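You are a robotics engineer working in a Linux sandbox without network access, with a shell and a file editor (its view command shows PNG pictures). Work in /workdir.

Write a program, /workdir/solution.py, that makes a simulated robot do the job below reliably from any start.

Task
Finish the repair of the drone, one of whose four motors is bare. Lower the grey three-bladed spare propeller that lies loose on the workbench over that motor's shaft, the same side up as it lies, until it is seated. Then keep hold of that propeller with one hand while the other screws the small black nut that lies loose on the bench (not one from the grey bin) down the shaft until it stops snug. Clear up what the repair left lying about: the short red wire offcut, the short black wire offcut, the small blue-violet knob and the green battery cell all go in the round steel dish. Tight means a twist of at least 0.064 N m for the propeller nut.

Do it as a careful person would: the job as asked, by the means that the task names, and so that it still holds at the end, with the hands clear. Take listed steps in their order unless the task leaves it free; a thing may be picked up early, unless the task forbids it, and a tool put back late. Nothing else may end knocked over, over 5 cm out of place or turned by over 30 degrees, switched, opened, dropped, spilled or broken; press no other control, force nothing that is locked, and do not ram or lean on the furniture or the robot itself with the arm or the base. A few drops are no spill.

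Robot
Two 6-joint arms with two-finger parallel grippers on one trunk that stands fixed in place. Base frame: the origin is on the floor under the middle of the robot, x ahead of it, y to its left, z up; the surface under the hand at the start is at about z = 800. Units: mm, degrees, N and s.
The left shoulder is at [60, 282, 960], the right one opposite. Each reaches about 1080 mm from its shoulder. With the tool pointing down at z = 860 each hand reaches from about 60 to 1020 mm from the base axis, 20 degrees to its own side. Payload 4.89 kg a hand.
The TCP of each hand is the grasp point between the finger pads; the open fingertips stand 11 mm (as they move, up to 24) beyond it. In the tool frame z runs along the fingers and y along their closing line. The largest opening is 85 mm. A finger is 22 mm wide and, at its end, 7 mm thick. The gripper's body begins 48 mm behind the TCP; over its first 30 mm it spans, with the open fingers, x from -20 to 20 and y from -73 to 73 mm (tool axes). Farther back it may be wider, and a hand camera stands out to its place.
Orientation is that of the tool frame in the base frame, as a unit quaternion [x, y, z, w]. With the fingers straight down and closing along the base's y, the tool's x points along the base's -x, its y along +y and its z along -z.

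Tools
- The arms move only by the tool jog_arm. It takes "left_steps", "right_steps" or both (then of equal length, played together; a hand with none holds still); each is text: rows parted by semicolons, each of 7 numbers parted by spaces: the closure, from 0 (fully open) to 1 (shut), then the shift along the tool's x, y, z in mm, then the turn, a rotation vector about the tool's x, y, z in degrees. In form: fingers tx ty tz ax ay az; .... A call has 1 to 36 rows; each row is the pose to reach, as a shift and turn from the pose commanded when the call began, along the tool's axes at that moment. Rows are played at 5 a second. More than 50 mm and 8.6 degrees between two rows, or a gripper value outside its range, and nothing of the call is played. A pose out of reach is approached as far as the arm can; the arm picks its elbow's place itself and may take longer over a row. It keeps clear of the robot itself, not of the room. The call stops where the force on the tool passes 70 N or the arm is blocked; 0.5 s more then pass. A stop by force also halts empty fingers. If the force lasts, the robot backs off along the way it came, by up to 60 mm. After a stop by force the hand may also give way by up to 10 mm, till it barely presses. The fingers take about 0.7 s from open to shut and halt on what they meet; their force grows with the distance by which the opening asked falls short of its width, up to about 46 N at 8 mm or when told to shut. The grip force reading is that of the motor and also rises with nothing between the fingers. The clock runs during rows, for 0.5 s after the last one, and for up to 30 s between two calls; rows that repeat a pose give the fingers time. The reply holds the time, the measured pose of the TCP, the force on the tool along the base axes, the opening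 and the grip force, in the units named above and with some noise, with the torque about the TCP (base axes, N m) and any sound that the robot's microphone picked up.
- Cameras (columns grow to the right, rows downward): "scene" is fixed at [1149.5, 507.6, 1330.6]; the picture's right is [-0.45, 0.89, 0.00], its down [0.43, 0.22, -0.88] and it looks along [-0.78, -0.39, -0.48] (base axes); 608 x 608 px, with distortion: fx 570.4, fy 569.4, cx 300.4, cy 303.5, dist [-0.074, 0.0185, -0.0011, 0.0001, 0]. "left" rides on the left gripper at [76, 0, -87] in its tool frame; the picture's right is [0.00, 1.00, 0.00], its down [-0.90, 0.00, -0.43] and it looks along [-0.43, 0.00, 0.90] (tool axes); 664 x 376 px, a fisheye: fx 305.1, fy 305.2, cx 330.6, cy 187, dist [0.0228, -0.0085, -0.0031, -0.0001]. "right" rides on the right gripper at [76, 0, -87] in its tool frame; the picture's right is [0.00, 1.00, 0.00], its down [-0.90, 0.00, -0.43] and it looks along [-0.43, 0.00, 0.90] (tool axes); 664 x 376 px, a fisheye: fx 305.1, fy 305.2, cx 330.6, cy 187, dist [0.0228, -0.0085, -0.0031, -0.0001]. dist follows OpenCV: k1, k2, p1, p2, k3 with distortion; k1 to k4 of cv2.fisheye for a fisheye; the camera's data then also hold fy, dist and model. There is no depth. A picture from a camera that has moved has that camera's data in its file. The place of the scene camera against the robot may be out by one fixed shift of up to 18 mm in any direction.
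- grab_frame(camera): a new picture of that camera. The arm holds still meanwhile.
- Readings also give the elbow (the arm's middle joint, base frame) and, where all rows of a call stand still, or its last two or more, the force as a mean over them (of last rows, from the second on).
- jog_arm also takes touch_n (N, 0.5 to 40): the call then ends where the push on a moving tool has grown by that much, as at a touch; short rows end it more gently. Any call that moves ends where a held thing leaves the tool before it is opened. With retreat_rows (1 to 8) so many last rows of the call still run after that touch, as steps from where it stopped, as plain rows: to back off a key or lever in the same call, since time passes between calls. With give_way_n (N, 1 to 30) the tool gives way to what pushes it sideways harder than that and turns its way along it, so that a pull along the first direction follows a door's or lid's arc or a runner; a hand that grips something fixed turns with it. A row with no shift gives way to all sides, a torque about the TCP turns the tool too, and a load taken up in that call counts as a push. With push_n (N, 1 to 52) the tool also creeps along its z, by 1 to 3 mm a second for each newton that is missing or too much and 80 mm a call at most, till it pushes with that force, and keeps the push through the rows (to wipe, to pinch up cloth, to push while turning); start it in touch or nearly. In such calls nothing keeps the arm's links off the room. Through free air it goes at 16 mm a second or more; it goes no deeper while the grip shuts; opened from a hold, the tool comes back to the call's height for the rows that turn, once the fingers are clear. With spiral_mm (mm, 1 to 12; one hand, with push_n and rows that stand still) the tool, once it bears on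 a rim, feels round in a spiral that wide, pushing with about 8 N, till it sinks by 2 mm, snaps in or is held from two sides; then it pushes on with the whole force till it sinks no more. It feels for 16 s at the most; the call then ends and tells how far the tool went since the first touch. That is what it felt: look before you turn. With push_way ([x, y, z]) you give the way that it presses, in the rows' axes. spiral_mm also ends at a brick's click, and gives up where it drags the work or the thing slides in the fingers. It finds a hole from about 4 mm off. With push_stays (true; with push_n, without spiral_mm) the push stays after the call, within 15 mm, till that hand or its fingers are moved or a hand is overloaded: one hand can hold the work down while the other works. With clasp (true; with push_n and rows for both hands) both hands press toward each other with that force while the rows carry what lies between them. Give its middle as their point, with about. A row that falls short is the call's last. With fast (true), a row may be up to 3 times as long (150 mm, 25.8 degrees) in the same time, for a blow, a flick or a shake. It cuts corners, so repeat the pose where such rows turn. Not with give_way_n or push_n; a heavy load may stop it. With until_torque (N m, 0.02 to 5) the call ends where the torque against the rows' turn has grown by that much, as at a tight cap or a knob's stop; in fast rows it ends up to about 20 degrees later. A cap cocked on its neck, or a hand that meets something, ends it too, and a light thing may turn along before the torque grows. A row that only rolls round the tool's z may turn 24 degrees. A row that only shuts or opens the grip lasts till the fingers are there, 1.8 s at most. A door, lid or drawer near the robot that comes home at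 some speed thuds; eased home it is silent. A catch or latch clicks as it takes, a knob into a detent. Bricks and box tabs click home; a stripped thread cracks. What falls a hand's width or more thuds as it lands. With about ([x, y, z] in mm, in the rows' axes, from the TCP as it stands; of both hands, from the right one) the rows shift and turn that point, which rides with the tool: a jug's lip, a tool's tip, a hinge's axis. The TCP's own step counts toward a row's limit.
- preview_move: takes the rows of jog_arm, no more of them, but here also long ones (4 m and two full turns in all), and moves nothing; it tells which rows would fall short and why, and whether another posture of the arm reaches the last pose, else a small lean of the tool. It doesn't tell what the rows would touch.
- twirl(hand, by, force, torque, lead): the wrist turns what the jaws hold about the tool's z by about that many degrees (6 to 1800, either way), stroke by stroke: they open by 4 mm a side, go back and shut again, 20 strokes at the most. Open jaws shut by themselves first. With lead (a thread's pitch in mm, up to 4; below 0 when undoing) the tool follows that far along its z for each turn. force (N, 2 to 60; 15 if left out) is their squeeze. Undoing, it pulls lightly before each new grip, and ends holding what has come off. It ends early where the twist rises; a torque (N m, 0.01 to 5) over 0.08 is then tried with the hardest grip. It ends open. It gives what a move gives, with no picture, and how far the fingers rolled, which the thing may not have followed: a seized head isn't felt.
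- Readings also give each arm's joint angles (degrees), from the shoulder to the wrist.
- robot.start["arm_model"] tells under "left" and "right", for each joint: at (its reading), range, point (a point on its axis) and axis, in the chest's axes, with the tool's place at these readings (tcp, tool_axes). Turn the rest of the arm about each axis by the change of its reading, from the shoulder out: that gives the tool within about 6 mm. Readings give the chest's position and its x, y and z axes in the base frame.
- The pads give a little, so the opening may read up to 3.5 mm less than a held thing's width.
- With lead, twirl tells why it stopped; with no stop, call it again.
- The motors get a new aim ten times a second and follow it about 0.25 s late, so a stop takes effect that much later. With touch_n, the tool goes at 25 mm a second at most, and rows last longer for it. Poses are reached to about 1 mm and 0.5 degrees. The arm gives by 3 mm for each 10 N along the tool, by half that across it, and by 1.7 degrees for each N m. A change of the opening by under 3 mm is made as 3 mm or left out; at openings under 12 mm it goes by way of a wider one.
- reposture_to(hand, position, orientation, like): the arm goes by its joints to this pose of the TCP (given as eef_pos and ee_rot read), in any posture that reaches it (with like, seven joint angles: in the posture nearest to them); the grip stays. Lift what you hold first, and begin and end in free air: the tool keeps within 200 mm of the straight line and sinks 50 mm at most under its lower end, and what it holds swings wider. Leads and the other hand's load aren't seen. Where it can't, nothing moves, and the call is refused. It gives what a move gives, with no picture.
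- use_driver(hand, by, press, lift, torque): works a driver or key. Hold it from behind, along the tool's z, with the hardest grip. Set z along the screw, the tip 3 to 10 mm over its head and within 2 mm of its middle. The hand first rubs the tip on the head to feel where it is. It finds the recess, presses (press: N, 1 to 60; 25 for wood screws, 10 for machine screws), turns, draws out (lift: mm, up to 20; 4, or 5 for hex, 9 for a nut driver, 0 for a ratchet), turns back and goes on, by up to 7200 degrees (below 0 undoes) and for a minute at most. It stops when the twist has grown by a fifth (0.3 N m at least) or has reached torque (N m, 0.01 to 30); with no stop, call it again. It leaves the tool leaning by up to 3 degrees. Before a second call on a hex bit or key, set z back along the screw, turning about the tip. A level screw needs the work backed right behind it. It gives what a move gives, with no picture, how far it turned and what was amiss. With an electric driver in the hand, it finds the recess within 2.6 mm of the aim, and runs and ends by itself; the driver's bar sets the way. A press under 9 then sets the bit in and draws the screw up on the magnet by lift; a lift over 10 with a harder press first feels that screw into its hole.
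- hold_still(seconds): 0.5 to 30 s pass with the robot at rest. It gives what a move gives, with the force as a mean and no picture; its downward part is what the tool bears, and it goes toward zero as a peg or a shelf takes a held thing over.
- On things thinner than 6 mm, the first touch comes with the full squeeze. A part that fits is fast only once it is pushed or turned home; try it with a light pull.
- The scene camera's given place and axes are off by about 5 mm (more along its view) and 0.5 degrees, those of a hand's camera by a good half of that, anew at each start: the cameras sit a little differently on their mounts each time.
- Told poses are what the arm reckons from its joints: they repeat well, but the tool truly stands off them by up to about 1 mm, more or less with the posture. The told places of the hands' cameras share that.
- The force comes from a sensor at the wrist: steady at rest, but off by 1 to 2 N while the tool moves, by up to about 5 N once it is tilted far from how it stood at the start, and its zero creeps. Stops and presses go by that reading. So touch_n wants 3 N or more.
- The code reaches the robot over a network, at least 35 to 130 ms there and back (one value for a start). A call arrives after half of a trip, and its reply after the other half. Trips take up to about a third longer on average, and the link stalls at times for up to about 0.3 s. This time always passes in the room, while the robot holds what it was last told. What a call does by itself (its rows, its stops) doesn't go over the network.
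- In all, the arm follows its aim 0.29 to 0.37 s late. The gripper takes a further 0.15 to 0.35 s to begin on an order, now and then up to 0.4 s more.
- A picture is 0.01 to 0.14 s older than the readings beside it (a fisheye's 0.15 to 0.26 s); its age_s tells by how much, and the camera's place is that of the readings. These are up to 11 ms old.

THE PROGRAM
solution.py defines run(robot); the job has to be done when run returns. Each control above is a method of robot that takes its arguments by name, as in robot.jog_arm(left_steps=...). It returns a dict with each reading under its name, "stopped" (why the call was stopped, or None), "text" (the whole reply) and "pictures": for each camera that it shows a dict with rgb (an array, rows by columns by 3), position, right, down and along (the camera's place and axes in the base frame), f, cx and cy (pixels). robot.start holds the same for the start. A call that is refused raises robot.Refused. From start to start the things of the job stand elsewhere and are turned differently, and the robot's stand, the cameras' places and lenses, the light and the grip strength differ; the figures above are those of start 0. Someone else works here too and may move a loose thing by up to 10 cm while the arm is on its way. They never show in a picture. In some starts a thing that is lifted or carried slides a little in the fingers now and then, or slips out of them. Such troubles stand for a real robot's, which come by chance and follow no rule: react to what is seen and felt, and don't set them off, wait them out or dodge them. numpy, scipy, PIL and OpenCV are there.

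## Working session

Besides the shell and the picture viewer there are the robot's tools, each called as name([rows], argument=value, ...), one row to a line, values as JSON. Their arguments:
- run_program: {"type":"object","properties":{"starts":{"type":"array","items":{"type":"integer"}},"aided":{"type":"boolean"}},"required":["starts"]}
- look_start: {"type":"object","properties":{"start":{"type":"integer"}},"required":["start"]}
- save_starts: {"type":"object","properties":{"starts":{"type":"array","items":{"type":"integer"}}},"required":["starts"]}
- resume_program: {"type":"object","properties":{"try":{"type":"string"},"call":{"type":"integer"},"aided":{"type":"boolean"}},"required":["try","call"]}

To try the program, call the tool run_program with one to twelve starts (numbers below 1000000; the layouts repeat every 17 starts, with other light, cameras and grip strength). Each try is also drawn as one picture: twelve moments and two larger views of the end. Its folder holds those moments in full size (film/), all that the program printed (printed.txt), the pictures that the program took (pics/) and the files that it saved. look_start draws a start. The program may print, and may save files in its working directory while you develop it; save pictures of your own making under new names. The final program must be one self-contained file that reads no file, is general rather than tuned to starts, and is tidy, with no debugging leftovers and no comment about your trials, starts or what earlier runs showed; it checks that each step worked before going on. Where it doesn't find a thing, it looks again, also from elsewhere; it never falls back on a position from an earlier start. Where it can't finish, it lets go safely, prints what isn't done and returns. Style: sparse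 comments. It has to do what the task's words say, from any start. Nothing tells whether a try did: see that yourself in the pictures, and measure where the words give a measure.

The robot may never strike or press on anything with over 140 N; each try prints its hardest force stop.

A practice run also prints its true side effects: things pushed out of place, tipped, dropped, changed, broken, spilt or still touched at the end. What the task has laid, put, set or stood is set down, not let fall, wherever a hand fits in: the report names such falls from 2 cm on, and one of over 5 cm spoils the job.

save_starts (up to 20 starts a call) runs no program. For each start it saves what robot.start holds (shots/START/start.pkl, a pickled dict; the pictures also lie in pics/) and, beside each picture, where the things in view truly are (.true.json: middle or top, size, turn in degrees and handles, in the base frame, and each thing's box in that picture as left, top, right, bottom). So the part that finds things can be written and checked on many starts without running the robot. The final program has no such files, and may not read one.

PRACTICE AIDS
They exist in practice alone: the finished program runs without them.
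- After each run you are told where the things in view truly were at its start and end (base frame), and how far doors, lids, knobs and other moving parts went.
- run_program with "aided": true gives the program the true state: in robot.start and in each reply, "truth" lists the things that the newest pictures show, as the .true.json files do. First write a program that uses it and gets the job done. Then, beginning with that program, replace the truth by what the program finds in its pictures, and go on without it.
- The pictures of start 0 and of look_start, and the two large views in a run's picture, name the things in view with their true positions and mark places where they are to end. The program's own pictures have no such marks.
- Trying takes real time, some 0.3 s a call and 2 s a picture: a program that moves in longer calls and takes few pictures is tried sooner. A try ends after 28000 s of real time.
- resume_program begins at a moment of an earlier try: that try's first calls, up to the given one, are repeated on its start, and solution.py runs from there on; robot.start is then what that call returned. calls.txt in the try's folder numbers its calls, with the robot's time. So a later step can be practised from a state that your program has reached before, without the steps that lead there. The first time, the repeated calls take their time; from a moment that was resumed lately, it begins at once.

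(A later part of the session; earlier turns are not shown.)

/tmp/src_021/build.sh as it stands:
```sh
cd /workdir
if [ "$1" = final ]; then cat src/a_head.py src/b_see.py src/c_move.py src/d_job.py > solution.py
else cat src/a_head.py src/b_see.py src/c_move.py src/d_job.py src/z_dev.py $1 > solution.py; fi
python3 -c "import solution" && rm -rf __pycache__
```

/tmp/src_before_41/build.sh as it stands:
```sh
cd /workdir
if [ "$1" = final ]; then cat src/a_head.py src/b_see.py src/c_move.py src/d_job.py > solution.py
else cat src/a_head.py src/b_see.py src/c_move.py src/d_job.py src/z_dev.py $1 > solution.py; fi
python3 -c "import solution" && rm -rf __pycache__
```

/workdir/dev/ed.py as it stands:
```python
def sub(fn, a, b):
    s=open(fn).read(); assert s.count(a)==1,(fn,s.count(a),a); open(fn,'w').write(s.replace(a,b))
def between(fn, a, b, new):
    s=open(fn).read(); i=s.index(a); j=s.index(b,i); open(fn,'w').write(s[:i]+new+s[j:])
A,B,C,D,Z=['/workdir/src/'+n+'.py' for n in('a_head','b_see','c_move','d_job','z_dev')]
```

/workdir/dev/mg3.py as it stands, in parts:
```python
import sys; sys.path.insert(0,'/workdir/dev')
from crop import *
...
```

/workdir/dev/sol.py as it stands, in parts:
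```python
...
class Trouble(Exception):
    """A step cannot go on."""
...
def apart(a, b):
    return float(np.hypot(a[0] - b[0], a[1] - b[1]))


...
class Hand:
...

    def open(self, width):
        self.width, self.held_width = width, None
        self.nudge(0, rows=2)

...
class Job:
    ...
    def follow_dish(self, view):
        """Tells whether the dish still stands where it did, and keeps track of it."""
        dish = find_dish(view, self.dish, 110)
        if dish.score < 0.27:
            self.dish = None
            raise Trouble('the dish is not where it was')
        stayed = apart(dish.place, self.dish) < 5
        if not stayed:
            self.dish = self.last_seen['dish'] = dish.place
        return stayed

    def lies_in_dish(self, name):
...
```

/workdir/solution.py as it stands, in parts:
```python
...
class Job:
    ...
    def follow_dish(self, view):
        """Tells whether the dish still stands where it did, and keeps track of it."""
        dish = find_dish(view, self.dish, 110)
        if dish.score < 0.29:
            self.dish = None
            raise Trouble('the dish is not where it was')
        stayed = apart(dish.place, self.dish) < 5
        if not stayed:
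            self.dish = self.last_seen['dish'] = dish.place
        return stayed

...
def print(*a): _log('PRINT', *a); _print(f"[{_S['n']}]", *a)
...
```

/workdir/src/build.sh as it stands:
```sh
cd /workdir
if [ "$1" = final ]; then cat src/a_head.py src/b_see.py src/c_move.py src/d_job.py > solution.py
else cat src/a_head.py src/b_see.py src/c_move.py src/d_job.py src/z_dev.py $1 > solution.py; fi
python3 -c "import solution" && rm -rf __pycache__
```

```bash
cd /workdir && grep -h "'by'" runs/041_start203/log.txt runs/041_start207/log.txt | cut -c1-330 | sed -n '3p;6p'; cat > /tmp/p.py <<'E'
import sys; sys.path.insert(0,'/workdir/dev')
from ed import *
sub(D,"""        if dish.score < 0.29:
            self.dish = None
            raise Trouble('the dish is not where it was')
        stayed = apart(dish.place, self.dish) < 5
""","""        stayed = apart(dish.place, self.dish) < 5
        if dish.score < (0.2 if stayed else 0.36):
            self.dish = None
            raise Trouble('the dish is not where it was')
""")
E
python3 /tmp/p.py && sh src/build.sh final && cp solution.py dev/sol.py && awk 'length>120{print FILENAME": "FNR}' solution.py; python3 - <<'E'
import ast,re
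s=open('/workdir/solution.py').read(); t=ast.parse(s)
names=[n.name for n in ast.walk(t) if isinstance(n,(ast.FunctionDef,ast.ClassDef))]+[x.id for n in t.body if isinstance(n,ast.Assign) for x in n.targets if isinstance(x,ast.Name)]
print('unused',[n for n in names if len(re.findall(r'\b'+n+r'\b',s))<2]); print(len(s.splitlines()),'lines', 'truth' in s, 'open(' in s.replace('.open(','').replace('def open(',''))
E
python3 -m pyflakes solution.py 2>&1 | head -3; grep -n "#" solution.py | grep -v -- "-----"
```

```text
[140 412s]   l {'by': 1080, 'force': 20, 'torque': 0.12, 'lead': 0.8} [753.2, 78.3, 900.3] F [0.2, 0.4, -0.6] op 14.1 fingers rolled: 250.0 strokes: 4 stopped: the twist at the wrist rose to the torque asked for
[136 379s]   l {'by': 1080, 'force': 20, 'torque': 0.12, 'lead': 0.8} [751.7, -21.9, 901.9] F [0.5, -0.7, 1.2] op 13.9 fingers rolled: 253.0 strokes: 4 stopped: the twist at the wrist rose to the torque asked for
unused []
1179 lines False False
python3.13: No module named pyflakes
23:# alone: the least share of bare bench round the thing.
562:# The opening to come with, the fingertips' height, the openings that mean a hold, and the ways to try.
572:# Where each leftover goes: x and y from the dish's middle, and the way it is to lie.
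```

run_program(starts=[400,401,402,403,404,405,406,407,408,409,410,411])

```text
start 400: the program ran to its end; ended at 587 s after 274 calls; force stops 0; side effects: none; picture: runs/042_start400/film.png
truly, at the start (base frame, mm): drone motor middle [702.0, -23.0, 859.0], turned to 0.0 degrees (shut 0.0, open 360.0); clockwise spare propeller middle [348.0, 300.0, 805.0], turned -59.0 degrees; lithium cell middle [393.0, -114.0, 809.0], turned -73.0 degrees; steel parts dish middle [432.0, -298.0, 815.0], turned 149.0 degrees; control knob middle [453.0, -179.0, 810.0], turned -148.0 degrees; wire offcut middle [445.0, -61.0, 802.0], turned -166.0 degrees; wire offcut middle [484.0, -96.0, 802.0], turned 165.0 degrees; servo horn middle [637.0, -491.0, 866.0], turned to -0.0 degrees (shut -90.0, open 90.0); servo lead middle [613.0, -486.0, 863.0]; thumb stick middle [625.0, -400.0, 851.0], turned to -0.0 degrees (shut -25.0, open 25.0); joystick module middle [612.0, -394.0, 851.0], turned 67.0 degrees; servo plug middle [566.0, -438.0, 857.0], turned 167.0 degrees; relay middle [655.0, -428.0, 846.0], turned 170.0 degrees; membrane keypad middle [687.0, -434.0, 848.0], turned 170.0 degrees; buzzer middle [656.0, -386.0, 846.0], turned 170.0 degrees; servo middle [643.0, -489.0, 851.0], turned 173.0 degrees
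truly, at the end (base frame, mm): drone motor middle [702.0, -22.0, 859.0], turned to 0.5 degrees (shut 0.0, open 360.0); clockwise spare propeller middle [694.0, -8.0, 873.0], turned -175.0 degrees; lithium cell middle [467.0, -297.0, 823.0], turned -180.0 degrees; steel parts dish middle [432.0, -298.0, 815.0], turned 149.0 degrees; control knob middle [403.0, -298.0, 824.0], turned 166.0 degrees; wire offcut middle [425.0, -279.0, 816.0], turned -79.0 degrees; wire offcut middle [425.0, -321.0, 816.0], turned -101.0 degrees; deep kit box catch middle [551.0, -434.0, 854.0], turned to 90.0 degrees (shut 0.0, open 90.0); servo plug middle [566.0, -438.0, 857.0], turned 167.0 degrees; plastic cell tub middle [535.0, 525.0, 818.0], turned -176.0 degrees; servo lead middle [613.0, -486.0, 863.0]; deep kit box catch middle [586.0, -354.0, 854.0], turned to 90.0 degrees (shut 0.0, open 90.0); joystick module middle [612.0, -394.0, 851.0], turned 67.0 degrees; thumb stick middle [625.0, -400.0, 851.0], turned to -0.0 degrees (shut -25.0, open 25.0); throttle stick middle [626.0, 356.0, 858.0], turned to -28.0 degrees (shut -28.0, open 28.0); servo middle [643.0, -489.0, 851.0], turned 173.0 degrees
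truly, parts that move: drone motor turns from 0 (shut) to 360 (open) degrees: 0 at the start, 0 to 0.5 on the way, 0.5 at the end; servo horn turns from -90 (shut) to 90 (open) degrees: -0 at the start, -0 to -0 on the way, -0 at the end; thumb stick turns from -25 (shut) to 25 (open) degrees: -0 at the start, -0 to -0 on the way, -0 at the end; deep kit box catch turns from 0 (shut) to 90 (open) degrees: 90 at the start, 90 to 90 on the way, 90 at the end; deep kit box catch turns from 0 (shut) to 90 (open) degrees: 90 at the start, 90 to 90 on the way, 90 at the end; pitch stick turns from -28 (shut) to 28 (open) degrees: 0 at the start, 0 to 0 on the way, 0 at the end; throttle stick turns from -28 (shut) to 28 (open) degrees: -28 at the start, -28 to -28 on the way, -28 at the end; deep kit box catch turns from 0 (shut) to 90 (open) degrees: 90 at the start, 90 to 90 on the way, 90 at the end
put the cell in the dish: it slipped out of the fingers

start 401: the program ran to its end; ended at 868 s after 516 calls; force stops 0; side effects: none; picture: runs/042_start401/film.png
truly, at the start (base frame, mm): drone motor middle [752.0, 27.0, 859.0], turned to 0.0 degrees (shut 0.0, open 360.0); clockwise spare propeller middle [382.0, 385.0, 805.0], turned -139.0 degrees; lithium cell middle [300.0, -107.0, 809.0], turned -94.0 degrees; steel parts dish middle [409.0, -256.0, 815.0], turned -71.0 degrees; control knob middle [415.0, -110.0, 810.0], turned 25.0 degrees; wire offcut middle [508.0, -18.0, 802.0], turned -84.0 degrees; wire offcut middle [570.0, -207.0, 802.0], turned 47.0 degrees; deep kit box catch middle [635.0, -304.0, 854.0], turned to 90.0 degrees (shut 0.0, open 90.0); propeller nut middle [701.0, -160.0, 879.0], turned 180.0 degrees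; anticlockwise propeller middle [692.0, -147.0, 873.0], turned 180.0 degrees; joystick module middle [662.0, -344.0, 851.0], turned 67.0 degrees; thumb stick middle [675.0, -350.0, 851.0], turned to -0.0 degrees (shut -25.0, open 25.0); buzzer middle [705.0, -336.0, 846.0], turned 170.0 degrees; sensor board middle [681.0, -289.0, 833.0], turned -113.0 degrees; drone motor middle [701.0, -160.0, 859.0], turned to -0.0 degrees (shut 0.0, open 360.0); servo plug middle [616.0, -388.0, 857.0], turned 167.0 degrees
truly, at the end (base frame, mm): drone motor middle [752.0, 28.0, 859.0], turned to 0.2 degrees (shut 0.0, open 360.0); clockwise spare propeller middle [768.0, 27.0, 873.0], turned 65.0 degrees; lithium cell middle [423.0, -242.0, 823.0], turned 0.0 degrees; steel parts dish middle [409.0, -256.0, 815.0], turned -71.0 degrees; control knob middle [383.0, -261.0, 824.0], turned 0.0 degrees; wire offcut middle [508.0, -18.0, 802.0], turned -84.0 degrees; wire offcut middle [570.0, -207.0, 802.0], turned 47.0 degrees; deep kit box catch middle [601.0, -385.0, 854.0], turned to 90.0 degrees (shut 0.0, open 90.0); servo plug middle [616.0, -388.0, 857.0], turned 167.0 degrees; servo lead middle [663.0, -436.0, 863.0]; plastic cell tub middle [585.0, 575.0, 818.0], turned -176.0 degrees; supply power button middle [540.0, -646.0, 829.0], slid to -0.0 (shut 0.0, open 3.0); voltage knob middle [483.0, -728.0, 884.0], turned to 0.0 degrees (shut 0.0, open 270.0); throttle stick middle [676.0, 406.0, 858.0], turned to -28.0 degrees (shut -28.0, open 28.0); deep kit box catch middle [635.0, -304.0, 854.0], turned to 90.0 degrees (shut 0.0, open 90.0); servo horn middle [687.0, -441.0, 866.0], turned to -0.0 degrees (shut -90.0, open 90.0)
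truly, parts that move: drone motor turns from 0 (shut) to 360 (open) degrees: 0 at the start, -1 to 0.9 on the way, 0.4 at the end; deep kit box catch turns from 0 (shut) to 90 (open) degrees: 90 at the start, 90 to 90 on the way, 90 at the end; thumb stick turns from -25 (shut) to 25 (open) degrees: -0 at the start, -0 to -0 on the way, -0 at the end; drone motor turns from 0 (shut) to 360 (open) degrees: -0 at the start, -0 to -0 on the way, -0 at the end; drone motor turns from 0 (shut) to 360 (open) degrees: 0 at the start, -0.6 to 0.2 on the way, 0.2 at the end; pitch stick turns from -28 (shut) to 28 (open) degrees: 0 at the start, 0 to 0 on the way, 0 at the end; radio power switch slides from 0 (shut) to 8 (open) mm: -0 at the start, -0 to -0 on the way, -0 at the end; throttle stick turns from -28 (shut) to 28 (open) degrees: -28 at the start, -28 to -28 on the way, -28 at the end
put the red wire in the dish: it has been moved
put the red wire in the dish: it has been moved
put the red wire in the dish: it has been moved
put the red wire in the dish: it has been moved
put the red wire in the dish: it has been moved
put the red wire in the dish: it has been moved
put the red wire in the dish: it has been moved
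put the red wire in the dish: it has been moved
NOT DONE: put the red wire in the dish
put the black wire in the dish: it has been moved
put the black wire in the dish: it has been moved
put the black wire in the dish: it has been moved
put the black wire in the dish: it has been moved
put the black wire in the dish: it has been moved
put the black wire in the dish: it has been moved
put the black wire in the dish: it has been moved
put the black wire in the dish: it has been moved
NOT DONE: put the black wire in the dish
put the cell in the dish: it has been moved

start 402: the program ran to its end; ended at 553 s after 270 calls; force stops 0; side effects: none; picture: runs/042_start402/film.png
truly, at the start (base frame, mm): drone motor middle [752.0, 27.0, 859.0], turned to 0.0 degrees (shut 0.0, open 360.0); clockwise spare propeller middle [366.0, 348.0, 805.0], turned 151.0 degrees; lithium cell middle [427.0, -88.0, 809.0], turned -58.0 degrees; steel parts dish middle [498.0, -249.0, 815.0], turned -178.0 degrees; control knob middle [609.0, -26.0, 810.0], turned -72.0 degrees; wire offcut middle [570.0, 58.0, 802.0], turned -172.0 degrees; wire offcut middle [654.0, -70.0, 802.0], turned -86.0 degrees; propeller nut middle [701.0, -160.0, 879.0], turned 180.0 degrees; anticlockwise propeller middle [692.0, -147.0, 873.0], turned 180.0 degrees; pitch stick middle [688.0, 314.0, 861.0], turned to 0.0 degrees (shut -28.0, open 28.0); deep kit box catch middle [635.0, -304.0, 854.0], turned to 90.0 degrees (shut 0.0, open 90.0); drone motor middle [701.0, -160.0, 859.0], turned to -0.0 degrees (shut 0.0, open 360.0); glass fuse middle [596.0, 250.0, 802.0], turned -90.0 degrees; joystick module middle [662.0, -344.0, 851.0], turned 67.0 degrees; deep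 kit box catch middle [601.0, -385.0, 854.0], turned to 90.0 degrees (shut 0.0, open 90.0); radio power switch middle [684.0, 364.0, 846.0], slid to -0.0 (shut 0.0, open 8.0)
truly, at the end (base frame, mm): drone motor middle [752.0, 28.0, 859.0], turned to -2.9 degrees (shut 0.0, open 360.0); clockwise spare propeller middle [744.0, 13.0, 873.0], turned -51.0 degrees; lithium cell middle [510.0, -249.0, 823.0], turned 0.0 degrees; steel parts dish middle [498.0, -249.0, 815.0], turned -178.0 degrees; control knob middle [468.0, -248.0, 824.0], turned -128.0 degrees; wire offcut middle [488.0, -225.0, 816.0], turned -79.0 degrees; wire offcut middle [489.0, -272.0, 816.0], turned -102.0 degrees; deep kit box catch middle [601.0, -385.0, 854.0], turned to 90.0 degrees (shut 0.0, open 90.0); servo plug middle [616.0, -388.0, 857.0], turned 167.0 degrees; servo lead middle [663.0, -436.0, 863.0]; supply power button middle [540.0, -646.0, 829.0], slid to -0.0 (shut 0.0, open 3.0); plastic cell tub middle [585.0, 575.0, 818.0], turned -176.0 degrees; voltage knob middle [483.0, -728.0, 884.0], turned to 0.0 degrees (shut 0.0, open 270.0); throttle stick middle [676.0, 406.0, 858.0], turned to -28.0 degrees (shut -28.0, open 28.0); deep kit box catch middle [635.0, -304.0, 854.0], turned to 90.0 degrees (shut 0.0, open 90.0); output button middle [521.0, -679.0, 829.0], slid to -0.0 (shut 0.0, open 3.0)
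truly, parts that move: drone motor turns from 0 (shut) to 360 (open) degrees: 0 at the start, -2.9 to 0 on the way, -2.8 at the end; pitch stick turns from -28 (shut) to 28 (open) degrees: 0 at the start, 0 to 0 on the way, 0 at the end; deep kit box catch turns from 0 (shut) to 90 (open) degrees: 90 at the start, 90 to 90 on the way, 90 at the end; drone motor turns from 0 (shut) to 360 (open) degrees: -0 at the start, -0 to -0 on the way, -0 at the end; deep kit box catch turns from 0 (shut) to 90 (open) degrees: 90 at the start, 90 to 90 on the way, 90 at the end; radio power switch slides from 0 (shut) to 8 (open) mm: -0 at the start, -0 to -0 on the way, -0 at the end; drone motor turns from 0 (shut) to 360 (open) degrees: 0 at the start, -2.9 to 0 on the way, -2.9 at the end; deep kit box catch turns from 0 (shut) to 90 (open) degrees: 90 at the start, 90 to 90 on the way, 90 at the end

start 403: the program ran to its end; ended at 699 s after 457 calls; force stops 0; side effects: probe black was pushed out of place; picture: runs/042_start403/film.png
truly, at the start (base frame, mm): drone motor middle [702.0, 27.0, 859.0], turned to 0.0 degrees (shut 0.0, open 360.0); clockwise spare propeller middle [372.0, 435.0, 805.0], turned 158.0 degrees; lithium cell middle [309.0, -16.0, 809.0], turned -27.0 degrees; steel parts dish middle [396.0, -252.0, 815.0], turned -165.0 degrees; control knob middle [474.0, -70.0, 810.0], turned 121.0 degrees; wire offcut middle [413.0, 20.0, 802.0], turned -130.0 degrees; wire offcut middle [533.0, -40.0, 802.0], turned 57.0 degrees; propeller nut middle [651.0, -160.0, 879.0], turned 180.0 degrees; anticlockwise propeller middle [642.0, -147.0, 873.0], turned 180.0 degrees; drone motor middle [651.0, -160.0, 859.0], turned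 to -0.0 degrees (shut 0.0, open 360.0); deep kit box catch middle [585.0, -304.0, 854.0], turned to 90.0 degrees (shut 0.0, open 90.0); black battery lead middle [773.0, -168.0, 915.0]; drone battery plug middle [761.0, -167.0, 897.0], turned 166.0 degrees; red battery lead middle [776.0, -175.0, 913.0]; sensor board middle [631.0, -289.0, 833.0], turned -113.0 degrees; drone power socket middle [761.0, -167.0, 885.0], turned 166.0 degrees
truly, at the end (base frame, mm): drone motor middle [759.0, 15.0, 859.0], turned to 1.2 degrees (shut 0.0, open 360.0); clockwise spare propeller middle [732.0, 100.0, 819.0], turned -152.0 degrees; lithium cell middle [402.0, -252.0, 823.0], turned 180.0 degrees; steel parts dish middle [396.0, -252.0, 815.0], turned -165.0 degrees; control knob middle [366.0, -252.0, 824.0], turned 79.0 degrees; wire offcut middle [390.0, -230.0, 816.0], turned 79.0 degrees; wire offcut middle [387.0, -273.0, 816.0], turned -101.0 degrees; deep kit box catch middle [551.0, -385.0, 854.0], turned to 90.0 degrees (shut 0.0, open 90.0); servo plug middle [566.0, -388.0, 857.0], turned 167.0 degrees; servo lead middle [613.0, -436.0, 863.0]; throttle stick middle [626.0, 406.0, 858.0], turned to -28.0 degrees (shut -28.0, open 28.0); plastic cell tub middle [535.0, 575.0, 818.0], turned -176.0 degrees; deep kit box catch middle [585.0, -304.0, 854.0], turned to 90.0 degrees (shut 0.0, open 90.0); joystick module middle [612.0, -344.0, 851.0], turned 67.0 degrees; supply power button middle [490.0, -646.0, 829.0], slid to -0.0 (shut 0.0, open 3.0); servo middle [643.0, -439.0, 851.0], turned 173.0 degrees
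truly, parts that move: drone motor turns from 0 (shut) to 360 (open) degrees: 0 at the start, 0 to 0 on the way, 0 at the end; drone motor turns from 0 (shut) to 360 (open) degrees: -0 at the start, -0 to -0 on the way, 0 at the end; deep kit box catch turns from 0 (shut) to 90 (open) degrees: 90 at the start, 90 to 90 on the way, 90 at the end; drone motor turns from 0 (shut) to 360 (open) degrees: 0 at the start, -1 to 1.2 on the way, 1.2 at the end; deep kit box catch turns from 0 (shut) to 90 (open) degrees: 90 at the start, 90 to 90 on the way, 90 at the end; servo horn turns from -90 (shut) to 90 (open) degrees: -0 at the start, -0 to -0 on the way, -0 at the end; deep kit box catch turns from 0 (shut) to 90 (open) degrees: 90 at the start, 90 to 90 on the way, 90 at the end; supply power button slides from 0 (shut) to 3 (open) mm: -0 at the start, -0 to -0 on the way, -0 at the end
fit the propeller: it slipped out of the fingers
fit the propeller: it slipped out of the fingers
fit the propeller: the left hand did not get there (stopped in row 4 (left hand): the force on the tool changed by as much as was asked; the commanded pose now lies on the row's line, as far along as the tool got)
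fit the propeller: the motor is not where it was
getting clear: the hand cannot get there
fit the propeller: it has been moved
fit the propeller: it has been moved
fit the propeller: it has been moved
fit the propeller: it has been moved
NOT DONE: fit the propeller
NOT DONE: screw down the nut

start 404: the program ran to its end; ended at 561 s after 261 calls; force stops 0; side effects: none; picture: runs/042_start404/film.png
truly, at the start (base frame, mm): drone motor middle [802.0, 27.0, 859.0], turned to 0.0 degrees (shut 0.0, open 360.0); clockwise spare propeller middle [514.0, 403.0, 805.0], turned -54.0 degrees; lithium cell middle [432.0, -88.0, 809.0], turned -129.0 degrees; steel parts dish middle [471.0, -312.0, 815.0], turned 11.0 degrees; control knob middle [572.0, -90.0, 810.0], turned 21.0 degrees; wire offcut middle [451.0, 18.0, 802.0], turned -137.0 degrees; wire offcut middle [647.0, -116.0, 802.0], turned -38.0 degrees; deep kit box catch middle [685.0, -304.0, 854.0], turned to 90.0 degrees (shut 0.0, open 90.0); deep kit box catch middle [651.0, -385.0, 854.0], turned to 90.0 degrees (shut 0.0, open 90.0); servo plug middle [666.0, -388.0, 857.0], turned 167.0 degrees; pitch stick middle [738.0, 314.0, 861.0], turned to 0.0 degrees (shut -28.0, open 28.0); glass fuse middle [646.0, 250.0, 802.0], turned -90.0 degrees; masking tape middle [540.0, 170.0, 812.0], turned 180.0 degrees; joystick module middle [712.0, -344.0, 851.0], turned 67.0 degrees; radio power switch middle [734.0, 364.0, 846.0], slid to -0.0 (shut 0.0, open 8.0); throttle stick middle [726.0, 406.0, 858.0], turned to -28.0 degrees (shut -28.0, open 28.0)
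truly, at the end (base frame, mm): drone motor middle [802.0, 28.0, 859.0], turned to 0.3 degrees (shut 0.0, open 360.0); clockwise spare propeller middle [793.0, 42.0, 873.0], turned -173.0 degrees; lithium cell middle [502.0, -311.0, 823.0], turned 180.0 degrees; steel parts dish middle [471.0, -312.0, 815.0], turned 11.0 degrees; control knob middle [443.0, -311.0, 824.0], turned -45.0 degrees; wire offcut middle [464.0, -289.0, 816.0], turned -80.0 degrees; wire offcut middle [464.0, -332.0, 816.0], turned -101.0 degrees; deep kit box catch middle [651.0, -385.0, 854.0], turned to 90.0 degrees (shut 0.0, open 90.0); servo plug middle [666.0, -388.0, 857.0], turned 167.0 degrees; voltage knob middle [533.0, -728.0, 884.0], turned to 0.0 degrees (shut 0.0, open 270.0); marker pen middle [380.0, -710.0, 809.0], turned -100.0 degrees; plastic cell tub middle [635.0, 575.0, 818.0], turned -176.0 degrees; output button middle [571.0, -679.0, 829.0], slid to -0.0 (shut 0.0, open 3.0); servo lead middle [713.0, -436.0, 863.0]; nut driver middle [480.0, 681.0, 812.0], turned -90.0 degrees; deep kit box catch middle [685.0, -304.0, 854.0], turned to 90.0 degrees (shut 0.0, open 90.0)
truly, parts that move: drone motor turns from 0 (shut) to 360 (open) degrees: 0 at the start, 0 to 0.8 on the way, 0.3 at the end; deep kit box catch turns from 0 (shut) to 90 (open) degrees: 90 at the start, 90 to 90 on the way, 90 at the end; deep kit box catch turns from 0 (shut) to 90 (open) degrees: 90 at the start, 90 to 90 on the way, 90 at the end; pitch stick turns from -28 (shut) to 28 (open) degrees: 0 at the start, 0 to 0 on the way, 0 at the end; radio power switch slides from 0 (shut) to 8 (open) mm: -0 at the start, -0 to -0 on the way, -0 at the end; throttle stick turns from -28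 (shut) to 28 (open) degrees: -28 at the start, -28 to -28 on the way, -28 at the end; arming switch turns from 0 (shut) to 40 (open) degrees: -0 at the start, -0 to -0 on the way, -0 at the end; deep kit box catch turns from 0 (shut) to 90 (open) degrees: 90 at the start, 90 to 90 on the way, 90 at the end

start 405: the program ran to its end; ended at 557 s after 261 calls; force stops 0; side effects: none; picture: runs/042_start405/film.png
truly, at the start (base frame, mm): drone motor middle [702.0, -23.0, 859.0], turned to 0.0 degrees (shut 0.0, open 360.0); clockwise spare propeller middle [452.0, 335.0, 805.0], turned -114.0 degrees; lithium cell middle [298.0, -173.0, 809.0], turned 155.0 degrees; steel parts dish middle [403.0, -358.0, 815.0], turned 127.0 degrees; control knob middle [508.0, -137.0, 810.0], turned 173.0 degrees; wire offcut middle [484.0, -47.0, 802.0], turned 75.0 degrees; wire offcut middle [562.0, -238.0, 802.0], turned 19.0 degrees; servo horn middle [637.0, -491.0, 866.0], turned to -0.0 degrees (shut -90.0, open 90.0); servo lead middle [613.0, -486.0, 863.0]; servo middle [643.0, -489.0, 851.0], turned 173.0 degrees; harness wire middle [685.0, -540.0, 851.0]; servo plug middle [566.0, -438.0, 857.0], turned 167.0 degrees; harness wire middle [691.0, -538.0, 850.0]; harness plug middle [675.0, -509.0, 842.0], turned 147.0 degrees; harness wire middle [637.0, -473.0, 840.0]; relay middle [655.0, -428.0, 846.0], turned 170.0 degrees
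truly, at the end (base frame, mm): drone motor middle [701.0, -24.0, 859.0], turned to -35.5 degrees (shut 0.0, open 360.0); clockwise spare propeller middle [717.0, -25.0, 873.0], turned 61.0 degrees; lithium cell middle [412.0, -358.0, 823.0], turned -180.0 degrees; steel parts dish middle [403.0, -358.0, 815.0], turned 127.0 degrees; control knob middle [374.0, -360.0, 824.0], turned 125.0 degrees; wire offcut middle [394.0, -333.0, 816.0], turned -79.0 degrees; wire offcut middle [393.0, -382.0, 816.0], turned -103.0 degrees; deep kit box catch middle [551.0, -435.0, 854.0], turned to 90.0 degrees (shut 0.0, open 90.0); servo plug middle [566.0, -438.0, 857.0], turned 167.0 degrees; plastic cell tub middle [535.0, 525.0, 818.0], turned -176.0 degrees; servo lead middle [613.0, -486.0, 863.0]; deep kit box catch middle [585.0, -354.0, 854.0], turned to 90.0 degrees (shut 0.0, open 90.0); joystick module middle [612.0, -394.0, 851.0], turned 67.0 degrees; thumb stick middle [625.0, -400.0, 851.0], turned to -0.0 degrees (shut -25.0, open 25.0); throttle stick middle [626.0, 356.0, 858.0], turned to -28.0 degrees (shut -28.0, open 28.0); servo middle [643.0, -489.0, 851.0], turned 173.0 degrees
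truly, parts that move: drone motor turns from 0 (shut) to 360 (open) degrees: 0 at the start, -35.7 to 0 on the way, -35.5 at the end; servo horn turns from -90 (shut) to 90 (open) degrees: -0 at the start, -0 to -0 on the way, -0 at the end; deep kit box catch turns from 0 (shut) to 90 (open) degrees: 90 at the start, 90 to 90 on the way, 90 at the end; pitch stick turns from -28 (shut) to 28 (open) degrees: 0 at the start, 0 to 0 on the way, 0 at the end; deep kit box catch turns from 0 (shut) to 90 (open) degrees: 90 at the start, 90 to 90 on the way, 90 at the end; thumb stick turns from -25 (shut) to 25 (open) degrees: -0 at the start, -0 to -0 on the way, -0 at the end; throttle stick turns from -28 (shut) to 28 (open) degrees: -28 at the start, -28 to -28 on the way, -28 at the end; deep kit box catch turns from 0 (shut) to 90 (open) degrees: 90 at the start, 90 to 90 on the way, 90 at the end

start 406: the program ran to its end; ended at 655 s after 331 calls; force stops 0; side effects: none; picture: runs/042_start406/film.png
truly, at the start (base frame, mm): drone motor middle [702.0, 27.0, 859.0], turned to 0.0 degrees (shut 0.0, open 360.0); clockwise spare propeller middle [347.0, 356.0, 805.0], turned -95.0 degrees; lithium cell middle [320.0, -147.0, 809.0], turned -4.0 degrees; steel parts dish middle [447.0, -347.0, 815.0], turned -15.0 degrees; control knob middle [393.0, -155.0, 810.0], turned -54.0 degrees; wire offcut middle [500.0, -84.0, 802.0], turned 159.0 degrees; wire offcut middle [532.0, -199.0, 802.0], turned 89.0 degrees; pitch stick middle [638.0, 314.0, 861.0], turned to 0.0 degrees (shut -28.0, open 28.0); servo horn middle [637.0, -441.0, 866.0], turned to -0.0 degrees (shut -90.0, open 90.0); servo lead middle [613.0, -436.0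, 863.0]; servo plug middle [566.0, -388.0, 857.0], turned 167.0 degrees; deep kit box catch middle [551.0, -384.0, 854.0], turned to 90.0 degrees (shut 0.0, open 90.0); servo middle [643.0, -439.0, 851.0], turned 173.0 degrees; thumb stick middle [625.0, -350.0, 851.0], turned to -0.0 degrees (shut -25.0, open 25.0); joystick module middle [612.0, -344.0, 851.0], turned 67.0 degrees; relay middle [655.0, -378.0, 846.0], turned 170.0 degrees
truly, at the end (base frame, mm): drone motor middle [700.0, 26.0, 859.0], turned to -46.6 degrees (shut 0.0, open 360.0); clockwise spare propeller middle [692.0, 13.0, 873.0], turned -55.0 degrees; lithium cell middle [484.0, -347.0, 823.0], turned 180.0 degrees; steel parts dish middle [447.0, -347.0, 815.0], turned -15.0 degrees; control knob middle [417.0, -347.0, 824.0], turned -112.0 degrees; wire offcut middle [438.0, -325.0, 816.0], turned -78.0 degrees; wire offcut middle [442.0, -369.0, 816.0], turned -79.0 degrees; deep kit box catch middle [551.0, -384.0, 854.0], turned to 90.0 degrees (shut 0.0, open 90.0); servo plug middle [566.0, -388.0, 857.0], turned 167.0 degrees; servo lead middle [613.0, -436.0, 863.0]; servo horn middle [637.0, -441.0, 866.0], turned to -0.0 degrees (shut -90.0, open 90.0); throttle stick middle [626.0, 406.0, 858.0], turned to -28.0 degrees (shut -28.0, open 28.0); plastic cell tub middle [535.0, 575.0, 818.0], turned -176.0 degrees; deep kit box catch middle [586.0, -304.0, 854.0], turned to 90.0 degrees (shut 0.0, open 90.0); joystick module middle [612.0, -344.0, 851.0], turned 67.0 degrees; supply power button middle [490.0, -646.0, 829.0], slid to -0.0 (shut 0.0, open 3.0)
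truly, parts that move: drone motor turns from 0 (shut) to 360 (open) degrees: 0 at the start, -46.6 to 0 on the way, -46.6 at the end; pitch stick turns from -28 (shut) to 28 (open) degrees: 0 at the start, 0 to 0 on the way, 0 at the end; servo horn turns from -90 (shut) to 90 (open) degrees: -0 at the start, -0 to -0 on the way, -0 at the end; deep kit box catch turns from 0 (shut) to 90 (open) degrees: 90 at the start, 90 to 90 on the way, 90 at the end; thumb stick turns from -25 (shut) to 25 (open) degrees: -0 at the start, -0 to -0 on the way, -0 at the end; radio power switch slides from 0 (shut) to 8 (open) mm: -0 at the start, -0 to -0 on the way, -0 at the end; throttle stick turns from -28 (shut) to 28 (open) degrees: -28 at the start, -28 to -28 on the way, -28 at the end; arming switch turns from 0 (shut) to 40 (open) degrees: -0 at the start, -0 to -0 on the way, -0 at the end
put the black wire in the dish: it slipped out of the fingers
put the black wire in the dish: it slipped out of the fingers
put the knob in the dish: it has been moved

start 407: the program ran to its end; ended at 546 s after 259 calls; force stops 0; side effects: none; picture: runs/042_start407/film.png
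truly, at the start (base frame, mm): drone motor middle [752.0, 77.0, 859.0], turned to 0.0 degrees (shut 0.0, open 360.0); clockwise spare propeller middle [467.0, 434.0, 805.0], turned -83.0 degrees; lithium cell middle [410.0, -88.0, 809.0], turned -166.0 degrees; steel parts dish middle [444.0, -211.0, 815.0], turned 95.0 degrees; control knob middle [532.0, -61.0, 810.0], turned 159.0 degrees; wire offcut middle [470.0, 26.0, 802.0], turned 161.0 degrees; wire offcut middle [580.0, 9.0, 802.0], turned 168.0 degrees; pitch stick middle [688.0, 364.0, 861.0], turned to 0.0 degrees (shut -28.0, open 28.0); throttle stick middle [676.0, 456.0, 858.0], turned to -28.0 degrees (shut -28.0, open 28.0); radio power switch middle [684.0, 414.0, 846.0], slid to -0.0 (shut 0.0, open 8.0); arming switch middle [720.0, 472.0, 858.0], turned to -0.0 degrees (shut 0.0, open 40.0); radio transmitter middle [690.0, 410.0, 821.0], turned -90.0 degrees; deep kit box catch middle [636.0, -254.0, 854.0], turned to 90.0 degrees (shut 0.0, open 90.0); propeller nut middle [701.0, -110.0, 879.0], turned -180.0 degrees; anticlockwise propeller middle [692.0, -97.0, 873.0], turned -180.0 degrees; deep kit box catch middle [601.0, -334.0, 854.0], turned to 90.0 degrees (shut 0.0, open 90.0)
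truly, at the end (base frame, mm): drone motor middle [751.0, 77.0, 859.0], turned to -20.8 degrees (shut 0.0, open 360.0); clockwise spare propeller middle [743.0, 63.0, 873.0], turned -54.0 degrees; lithium cell middle [450.0, -214.0, 823.0], turned 0.0 degrees; steel parts dish middle [444.0, -211.0, 815.0], turned 95.0 degrees; control knob middle [414.0, -213.0, 824.0], turned 119.0 degrees; wire offcut middle [435.0, -190.0, 816.0], turned -78.0 degrees; wire offcut middle [435.0, -235.0, 816.0], turned -101.0 degrees; voltage knob middle [483.0, -677.0, 884.0], turned to 0.0 degrees (shut 0.0, open 270.0); supply power button middle [540.0, -596.0, 829.0], slid to -0.0 (shut 0.0, open 3.0); deep kit box catch middle [601.0, -334.0, 854.0], turned to 90.0 degrees (shut 0.0, open 90.0); output button middle [521.0, -629.0, 829.0], slid to -0.0 (shut 0.0, open 3.0); servo plug middle [616.0, -338.0, 857.0], turned 167.0 degrees; servo lead middle [663.0, -386.0, 863.0]; marker pen middle [330.0, -660.0, 809.0], turned -100.0 degrees; bench power supply middle [561.0, -670.0, 864.0], turned -120.0 degrees; throttle stick middle [676.0, 456.0, 858.0], turned to -28.0 degrees (shut -28.0, open 28.0)
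truly, parts that move: drone motor turns from 0 (shut) to 360 (open) degrees: 0 at the start, -21.7 to 0 on the way, -20.8 at the end; pitch stick turns from -28 (shut) to 28 (open) degrees: 0 at the start, 0 to 0 on the way, 0 at the end; throttle stick turns from -28 (shut) to 28 (open) degrees: -28 at the start, -28 to -28 on the way, -28 at the end; radio power switch slides from 0 (shut) to 8 (open) mm: -0 at the start, -0 to -0 on the way, -0 at the end; arming switch turns from 0 (shut) to 40 (open) degrees: -0 at the start, -0 to -0 on the way, -0 at the end; deep kit box catch turns from 0 (shut) to 90 (open) degrees: 90 at the start, 90 to 90 on the way, 90 at the end; deep kit box catch turns from 0 (shut) to 90 (open) degrees: 90 at the start, 90 to 90 on the way, 90 at the end; voltage knob turns from 0 (shut) to 270 (open) degrees: 0 at the start, 0 to 0 on the way, 0 at the end

start 408: the program ran to its end; ended at 559 s after 258 calls; force stops 0; side effects: none; picture: runs/042_start408/film.png
truly, at the start (base frame, mm): drone motor middle [752.0, 77.0, 859.0], turned to 0.0 degrees (shut 0.0, open 360.0); clockwise spare propeller middle [481.0, 427.0, 805.0], turned -15.0 degrees; lithium cell middle [319.0, -85.0, 809.0], turned 17.0 degrees; steel parts dish middle [481.0, -291.0, 815.0], turned -122.0 degrees; control knob middle [386.0, -76.0, 810.0], turned -37.0 degrees; wire offcut middle [436.0, 1.0, 802.0], turned -35.0 degrees; wire offcut middle [503.0, -39.0, 802.0], turned -57.0 degrees; deep kit box catch middle [635.0, -254.0, 854.0], turned to 90.0 degrees (shut 0.0, open 90.0); joystick module middle [662.0, -294.0, 851.0], turned 67.0 degrees; thumb stick middle [675.0, -300.0, 851.0], turned to -0.0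 degrees (shut -25.0, open 25.0); buzzer middle [706.0, -286.0, 846.0], turned 170.0 degrees; servo plug middle [616.0, -338.0, 857.0], turned 167.0 degrees; propeller nut middle [701.0, -110.0, 879.0], turned 180.0 degrees; sensor board middle [681.0, -239.0, 833.0], turned -113.0 degrees; relay middle [705.0, -328.0, 846.0], turned 170.0 degrees; deep kit box catch middle [601.0, -335.0, 854.0], turned to 90.0 degrees (shut 0.0, open 90.0)
truly, at the end (base frame, mm): drone motor middle [752.0, 77.0, 859.0], turned to 3.9 degrees (shut 0.0, open 360.0); clockwise spare propeller middle [744.0, 91.0, 873.0], turned -175.0 degrees; lithium cell middle [505.0, -290.0, 823.0], turned -1.0 degrees; steel parts dish middle [481.0, -291.0, 815.0], turned -122.0 degrees; control knob middle [453.0, -291.0, 824.0], turned -113.0 degrees; wire offcut middle [478.0, -271.0, 816.0], turned 78.0 degrees; wire offcut middle [477.0, -314.0, 816.0], turned 101.0 degrees; voltage knob middle [483.0, -678.0, 884.0], turned to 0.0 degrees (shut 0.0, open 270.0); supply power button middle [540.0, -596.0, 829.0], slid to -0.0 (shut 0.0, open 3.0); deep kit box catch middle [601.0, -335.0, 854.0], turned to 90.0 degrees (shut 0.0, open 90.0); servo plug middle [616.0, -338.0, 857.0], turned 167.0 degrees; output button middle [521.0, -629.0, 829.0], slid to -0.0 (shut 0.0, open 3.0); servo lead middle [663.0, -386.0, 863.0]; marker pen middle [330.0, -660.0, 809.0], turned -100.0 degrees; bench power supply middle [561.0, -670.0, 864.0], turned -120.0 degrees; throttle stick middle [676.0, 456.0, 858.0], turned to -28.0 degrees (shut -28.0, open 28.0)
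truly, parts that move: drone motor turns from 0 (shut) to 360 (open) degrees: 0 at the start, 0 to 4.7 on the way, 3.9 at the end; deep kit box catch turns from 0 (shut) to 90 (open) degrees: 90 at the start, 90 to 90 on the way, 90 at the end; thumb stick turns from -25 (shut) to 25 (open) degrees: -0 at the start, -0 to -0 on the way, -0 at the end; deep kit box catch turns from 0 (shut) to 90 (open) degrees: 90 at the start, 90 to 90 on the way, 90 at the end; pitch stick turns from -28 (shut) to 28 (open) degrees: 0 at the start, 0 to 0 on the way, 0 at the end; supply power button slides from 0 (shut) to 3 (open) mm: -0 at the start, -0 to -0 on the way, -0 at the end; deep kit box catch turns from 0 (shut) to 90 (open) degrees: 90 at the start, 90 to 90 on the way, 90 at the end; radio power switch slides from 0 (shut) to 8 (open) mm: -0 at the start, -0 to -0 on the way, -0 at the end

start 409: the program ran to its end; ended at 689 s after 434 calls; force stops 0; side effects: none; picture: runs/042_start409/film.png
truly, at the start (base frame, mm): drone motor middle [802.0, 77.0, 859.0], turned to 0.0 degrees (shut 0.0, open 360.0); clockwise spare propeller middle [517.0, 402.0, 805.0], turned -157.0 degrees; lithium cell middle [494.0, -18.0, 809.0], turned -81.0 degrees; steel parts dish middle [538.0, -263.0, 815.0], turned -100.0 degrees; control knob middle [600.0, -68.0, 810.0], turned 84.0 degrees; wire offcut middle [565.0, 54.0, 802.0], turned -4.0 degrees; wire offcut middle [704.0, -142.0, 802.0], turned -95.0 degrees; deep kit box catch middle [685.0, -254.0, 854.0], turned to 90.0 degrees (shut 0.0, open 90.0); deep kit box catch middle [651.0, -335.0, 854.0], turned to 90.0 degrees (shut 0.0, open 90.0); servo plug middle [666.0, -338.0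, 857.0], turned 167.0 degrees; joystick module middle [712.0, -294.0, 851.0], turned 67.0 degrees; masking tape middle [540.0, 220.0, 812.0], turned 180.0 degrees; thumb stick middle [725.0, -300.0, 851.0], turned to -0.0 degrees (shut -25.0, open 25.0); propeller nut middle [751.0, -110.0, 879.0], turned 180.0 degrees; sensor board middle [731.0, -239.0, 833.0], turned -113.0 degrees; anticlockwise propeller middle [742.0, -97.0, 873.0], turned 180.0 degrees
truly, at the end (base frame, mm): drone motor middle [802.0, 77.0, 859.0], turned to -0.3 degrees (shut 0.0, open 360.0); clockwise spare propeller middle [824.0, 127.0, 808.0], turned 96.0 degrees; lithium cell middle [561.0, -257.0, 823.0], turned -180.0 degrees; steel parts dish middle [538.0, -263.0, 815.0], turned -100.0 degrees; control knob middle [507.0, -264.0, 824.0], turned 47.0 degrees; wire offcut middle [533.0, -237.0, 816.0], turned 79.0 degrees; wire offcut middle [529.0, -286.0, 816.0], turned -80.0 degrees; voltage knob middle [533.0, -678.0, 884.0], turned to 0.0 degrees (shut 0.0, open 270.0); marker pen middle [380.0, -660.0, 809.0], turned -100.0 degrees; supply power button middle [590.0, -596.0, 829.0], slid to -0.0 (shut 0.0, open 3.0); deep kit box catch middle [651.0, -335.0, 854.0], turned to 90.0 degrees (shut 0.0, open 90.0); servo plug middle [666.0, -338.0, 857.0], turned 167.0 degrees; masking tape middle [540.0, 220.0, 812.0], turned 180.0 degrees; bench power supply middle [611.0, -671.0, 864.0], turned -120.0 degrees; servo lead middle [713.0, -386.0, 863.0]; throttle stick middle [726.0, 456.0, 858.0], turned to -28.0 degrees (shut -28.0, open 28.0)
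truly, parts that move: drone motor turns from 0 (shut) to 360 (open) degrees: 0 at the start, -0.3 to 0 on the way, -0.3 at the end; deep kit box catch turns from 0 (shut) to 90 (open) degrees: 90 at the start, 90 to 90 on the way, 90 at the end; deep kit box catch turns from 0 (shut) to 90 (open) degrees: 90 at the start, 90 to 90 on the way, 90 at the end; thumb stick turns from -25 (shut) to 25 (open) degrees: -0 at the start, -0 to -0 on the way, -0 at the end; voltage knob turns from 0 (shut) to 270 (open) degrees: 0 at the start, 0 to 0 on the way, 0 at the end; pitch stick turns from -28 (shut) to 28 (open) degrees: 0 at the start, 0 to 0 on the way, 0 at the end; supply power button slides from 0 (shut) to 3 (open) mm: -0 at the start, -0 to -0 on the way, -0 at the end; output button slides from 0 (shut) to 3 (open) mm: -0 at the start, -0 to -0 on the way, -0 at the end
fit the propeller: it slipped out of the fingers
fit the propeller: the hand cannot get there
fit the propeller: the hand cannot get there
fit the propeller: the hand cannot get there
fit the propeller: the hand cannot get there
fit the propeller: the hand cannot get there
fit the propeller: the hand cannot get there
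fit the propeller: the hand cannot get there
NOT DONE: fit the propeller
NOT DONE: screw down the nut
put the red wire in the dish: it slipped out of the fingers
put the cell in the dish: it slipped out of the fingers

start 410: the program ran to its end; ended at 635 s after 309 calls; force stops 0; side effects: none; picture: runs/042_start410/film.png
truly, at the start (base frame, mm): drone motor middle [752.0, 27.0, 859.0], turned to 0.0 degrees (shut 0.0, open 360.0); clockwise spare propeller middle [417.0, 424.0, 805.0], turned -28.0 degrees; lithium cell middle [451.0, -89.0, 809.0], turned -116.0 degrees; steel parts dish middle [479.0, -269.0, 815.0], turned -122.0 degrees; control knob middle [524.0, -134.0, 810.0], turned -32.0 degrees; wire offcut middle [536.0, 38.0, 802.0], turned 123.0 degrees; wire offcut middle [641.0, -132.0, 802.0], turned 155.0 degrees; deep kit box catch middle [635.0, -304.0, 854.0], turned to 90.0 degrees (shut 0.0, open 90.0); deep kit box catch middle [601.0, -385.0, 854.0], turned to 90.0 degrees (shut 0.0, open 90.0); servo plug middle [616.0, -388.0, 857.0], turned 167.0 degrees; propeller nut middle [701.0, -160.0, 879.0], turned 180.0 degrees; joystick module middle [662.0, -344.0, 851.0], turned 67.0 degrees; anticlockwise propeller middle [692.0, -147.0, 873.0], turned 180.0 degrees; thumb stick middle [675.0, -350.0, 851.0], turned to -0.0 degrees (shut -25.0, open 25.0); drone motor middle [701.0, -160.0, 859.0], turned to -0.0 degrees (shut 0.0, open 360.0); sensor board middle [681.0, -289.0, 833.0], turned -113.0 degrees
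truly, at the end (base frame, mm): drone motor middle [750.0, 28.0, 859.0], turned to 16.7 degrees (shut 0.0, open 360.0); clockwise spare propeller middle [742.0, 42.0, 873.0], turned -176.0 degrees; lithium cell middle [500.0, -270.0, 823.0], turned 0.0 degrees; steel parts dish middle [479.0, -269.0, 815.0], turned -122.0 degrees; control knob middle [449.0, -269.0, 824.0], turned -65.0 degrees; wire offcut middle [468.0, -245.0, 816.0], turned -79.0 degrees; wire offcut middle [472.0, -291.0, 816.0], turned -102.0 degrees; deep kit box catch middle [601.0, -385.0, 854.0], turned to 90.0 degrees (shut 0.0, open 90.0); servo plug middle [616.0, -388.0, 857.0], turned 167.0 degrees; servo lead middle [663.0, -436.0, 863.0]; plastic cell tub middle [585.0, 575.0, 818.0], turned -176.0 degrees; supply power button middle [540.0, -646.0, 829.0], slid to -0.0 (shut 0.0, open 3.0); voltage knob middle [483.0, -728.0, 884.0], turned to 0.0 degrees (shut 0.0, open 270.0); throttle stick middle [676.0, 406.0, 858.0], turned to -28.0 degrees (shut -28.0, open 28.0); deep kit box catch middle [635.0, -304.0, 854.0], turned to 90.0 degrees (shut 0.0, open 90.0); output button middle [521.0, -679.0, 829.0], slid to -0.0 (shut 0.0, open 3.0)
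truly, parts that move: drone motor turns from 0 (shut) to 360 (open) degrees: 0 at the start, -0.1 to 0 on the way, -0.1 at the end; deep kit box catch turns from 0 (shut) to 90 (open) degrees: 90 at the start, 90 to 90 on the way, 90 at the end; deep kit box catch turns from 0 (shut) to 90 (open) degrees: 90 at the start, 90 to 90 on the way, 90 at the end; thumb stick turns from -25 (shut) to 25 (open) degrees: -0 at the start, -0 to -0 on the way, -0 at the end; drone motor turns from 0 (shut) to 360 (open) degrees: -0 at the start, -0 to -0 on the way, 0 at the end; drone motor turns from 0 (shut) to 360 (open) degrees: 0 at the start, 0 to 16.7 on the way, 16.7 at the end; supply power button slides from 0 (shut) to 3 (open) mm: -0 at the start, -0 to -0 on the way, -0 at the end; pitch stick turns from -28 (shut) to 28 (open) degrees: 0 at the start, 0 to 0 on the way, 0 at the end
put the black wire in the dish: it slipped out of the fingers
put the cell in the dish: it slipped out of the fingers

start 411: the program ran to its end; ended at 604 s after 257 calls; force stops 0; side effects: none; picture: runs/042_start411/film.png
truly, at the start (base frame, mm): drone motor middle [752.0, -23.0, 859.0], turned to 0.0 degrees (shut 0.0, open 360.0); clockwise spare propeller middle [381.0, 274.0, 805.0], turned -97.0 degrees; lithium cell middle [434.0, -119.0, 809.0], turned 165.0 degrees; steel parts dish middle [478.0, -317.0, 815.0], turned -34.0 degrees; control knob middle [554.0, -132.0, 810.0], turned -177.0 degrees; wire offcut middle [525.0, -80.0, 802.0], turned 8.0 degrees; wire offcut middle [593.0, -220.0, 802.0], turned -91.0 degrees; servo plug middle [616.0, -438.0, 857.0], turned 167.0 degrees; deep kit box catch middle [601.0, -435.0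, 854.0], turned to 90.0 degrees (shut 0.0, open 90.0); deep kit box catch middle [635.0, -354.0, 854.0], turned to 90.0 degrees (shut 0.0, open 90.0); joystick module middle [662.0, -394.0, 851.0], turned 67.0 degrees; thumb stick middle [675.0, -400.0, 851.0], turned to -0.0 degrees (shut -25.0, open 25.0); pitch stick middle [688.0, 264.0, 861.0], turned to 0.0 degrees (shut -28.0, open 28.0); servo lead middle [663.0, -486.0, 863.0]; servo horn middle [687.0, -491.0, 866.0], turned to -0.0 degrees (shut -90.0, open 90.0); buzzer middle [705.0, -386.0, 846.0], turned 170.0 degrees
truly, at the end (base frame, mm): drone motor middle [752.0, -23.0, 859.0], turned to -6.7 degrees (shut 0.0, open 360.0); clockwise spare propeller middle [742.0, -35.0, 873.0], turned -64.0 degrees; lithium cell middle [487.0, -315.0, 823.0], turned 180.0 degrees; steel parts dish middle [478.0, -317.0, 815.0], turned -34.0 degrees; control knob middle [448.0, -315.0, 824.0], turned 151.0 degrees; wire offcut middle [472.0, -291.0, 816.0], turned 78.0 degrees; wire offcut middle [468.0, -338.0, 816.0], turned -101.0 degrees; deep kit box catch middle [601.0, -435.0, 854.0], turned to 90.0 degrees (shut 0.0, open 90.0); servo plug middle [616.0, -438.0, 857.0], turned 167.0 degrees; plastic cell tub middle [585.0, 525.0, 818.0], turned -176.0 degrees; deep kit box catch middle [635.0, -354.0, 854.0], turned to 90.0 degrees (shut 0.0, open 90.0); servo lead middle [663.0, -486.0, 863.0]; nut driver middle [430.0, 631.0, 812.0], turned -90.0 degrees; joystick module middle [662.0, -394.0, 851.0], turned 67.0 degrees; thumb stick middle [675.0, -400.0, 851.0], turned to -0.0 degrees (shut -25.0, open 25.0); throttle stick middle [676.0, 356.0, 858.0], turned to -28.0 degrees (shut -28.0, open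 28.0)
truly, parts that move: drone motor turns from 0 (shut) to 360 (open) degrees: 0 at the start, -6.7 to 0 on the way, -6.7 at the end; deep kit box catch turns from 0 (shut) to 90 (open) degrees: 90 at the start, 90 to 90 on the way, 90 at the end; deep kit box catch turns from 0 (shut) to 90 (open) degrees: 90 at the start, 90 to 90 on the way, 90 at the end; thumb stick turns from -25 (shut) to 25 (open) degrees: -0 at the start, -0 to -0 on the way, -0 at the end; pitch stick turns from -28 (shut) to 28 (open) degrees: 0 at the start, 0 to 0 on the way, 0 at the end; servo horn turns from -90 (shut) to 90 (open) degrees: -0 at the start, -0 to -0 on the way, -0 at the end; radio power switch slides from 0 (shut) to 8 (open) mm: -0 at the start, -0 to -0 on the way, -0 at the end; throttle stick turns from -28 (shut) to 28 (open) degrees: -28 at the start, -28 to -28 on the way, -28 at the end
```

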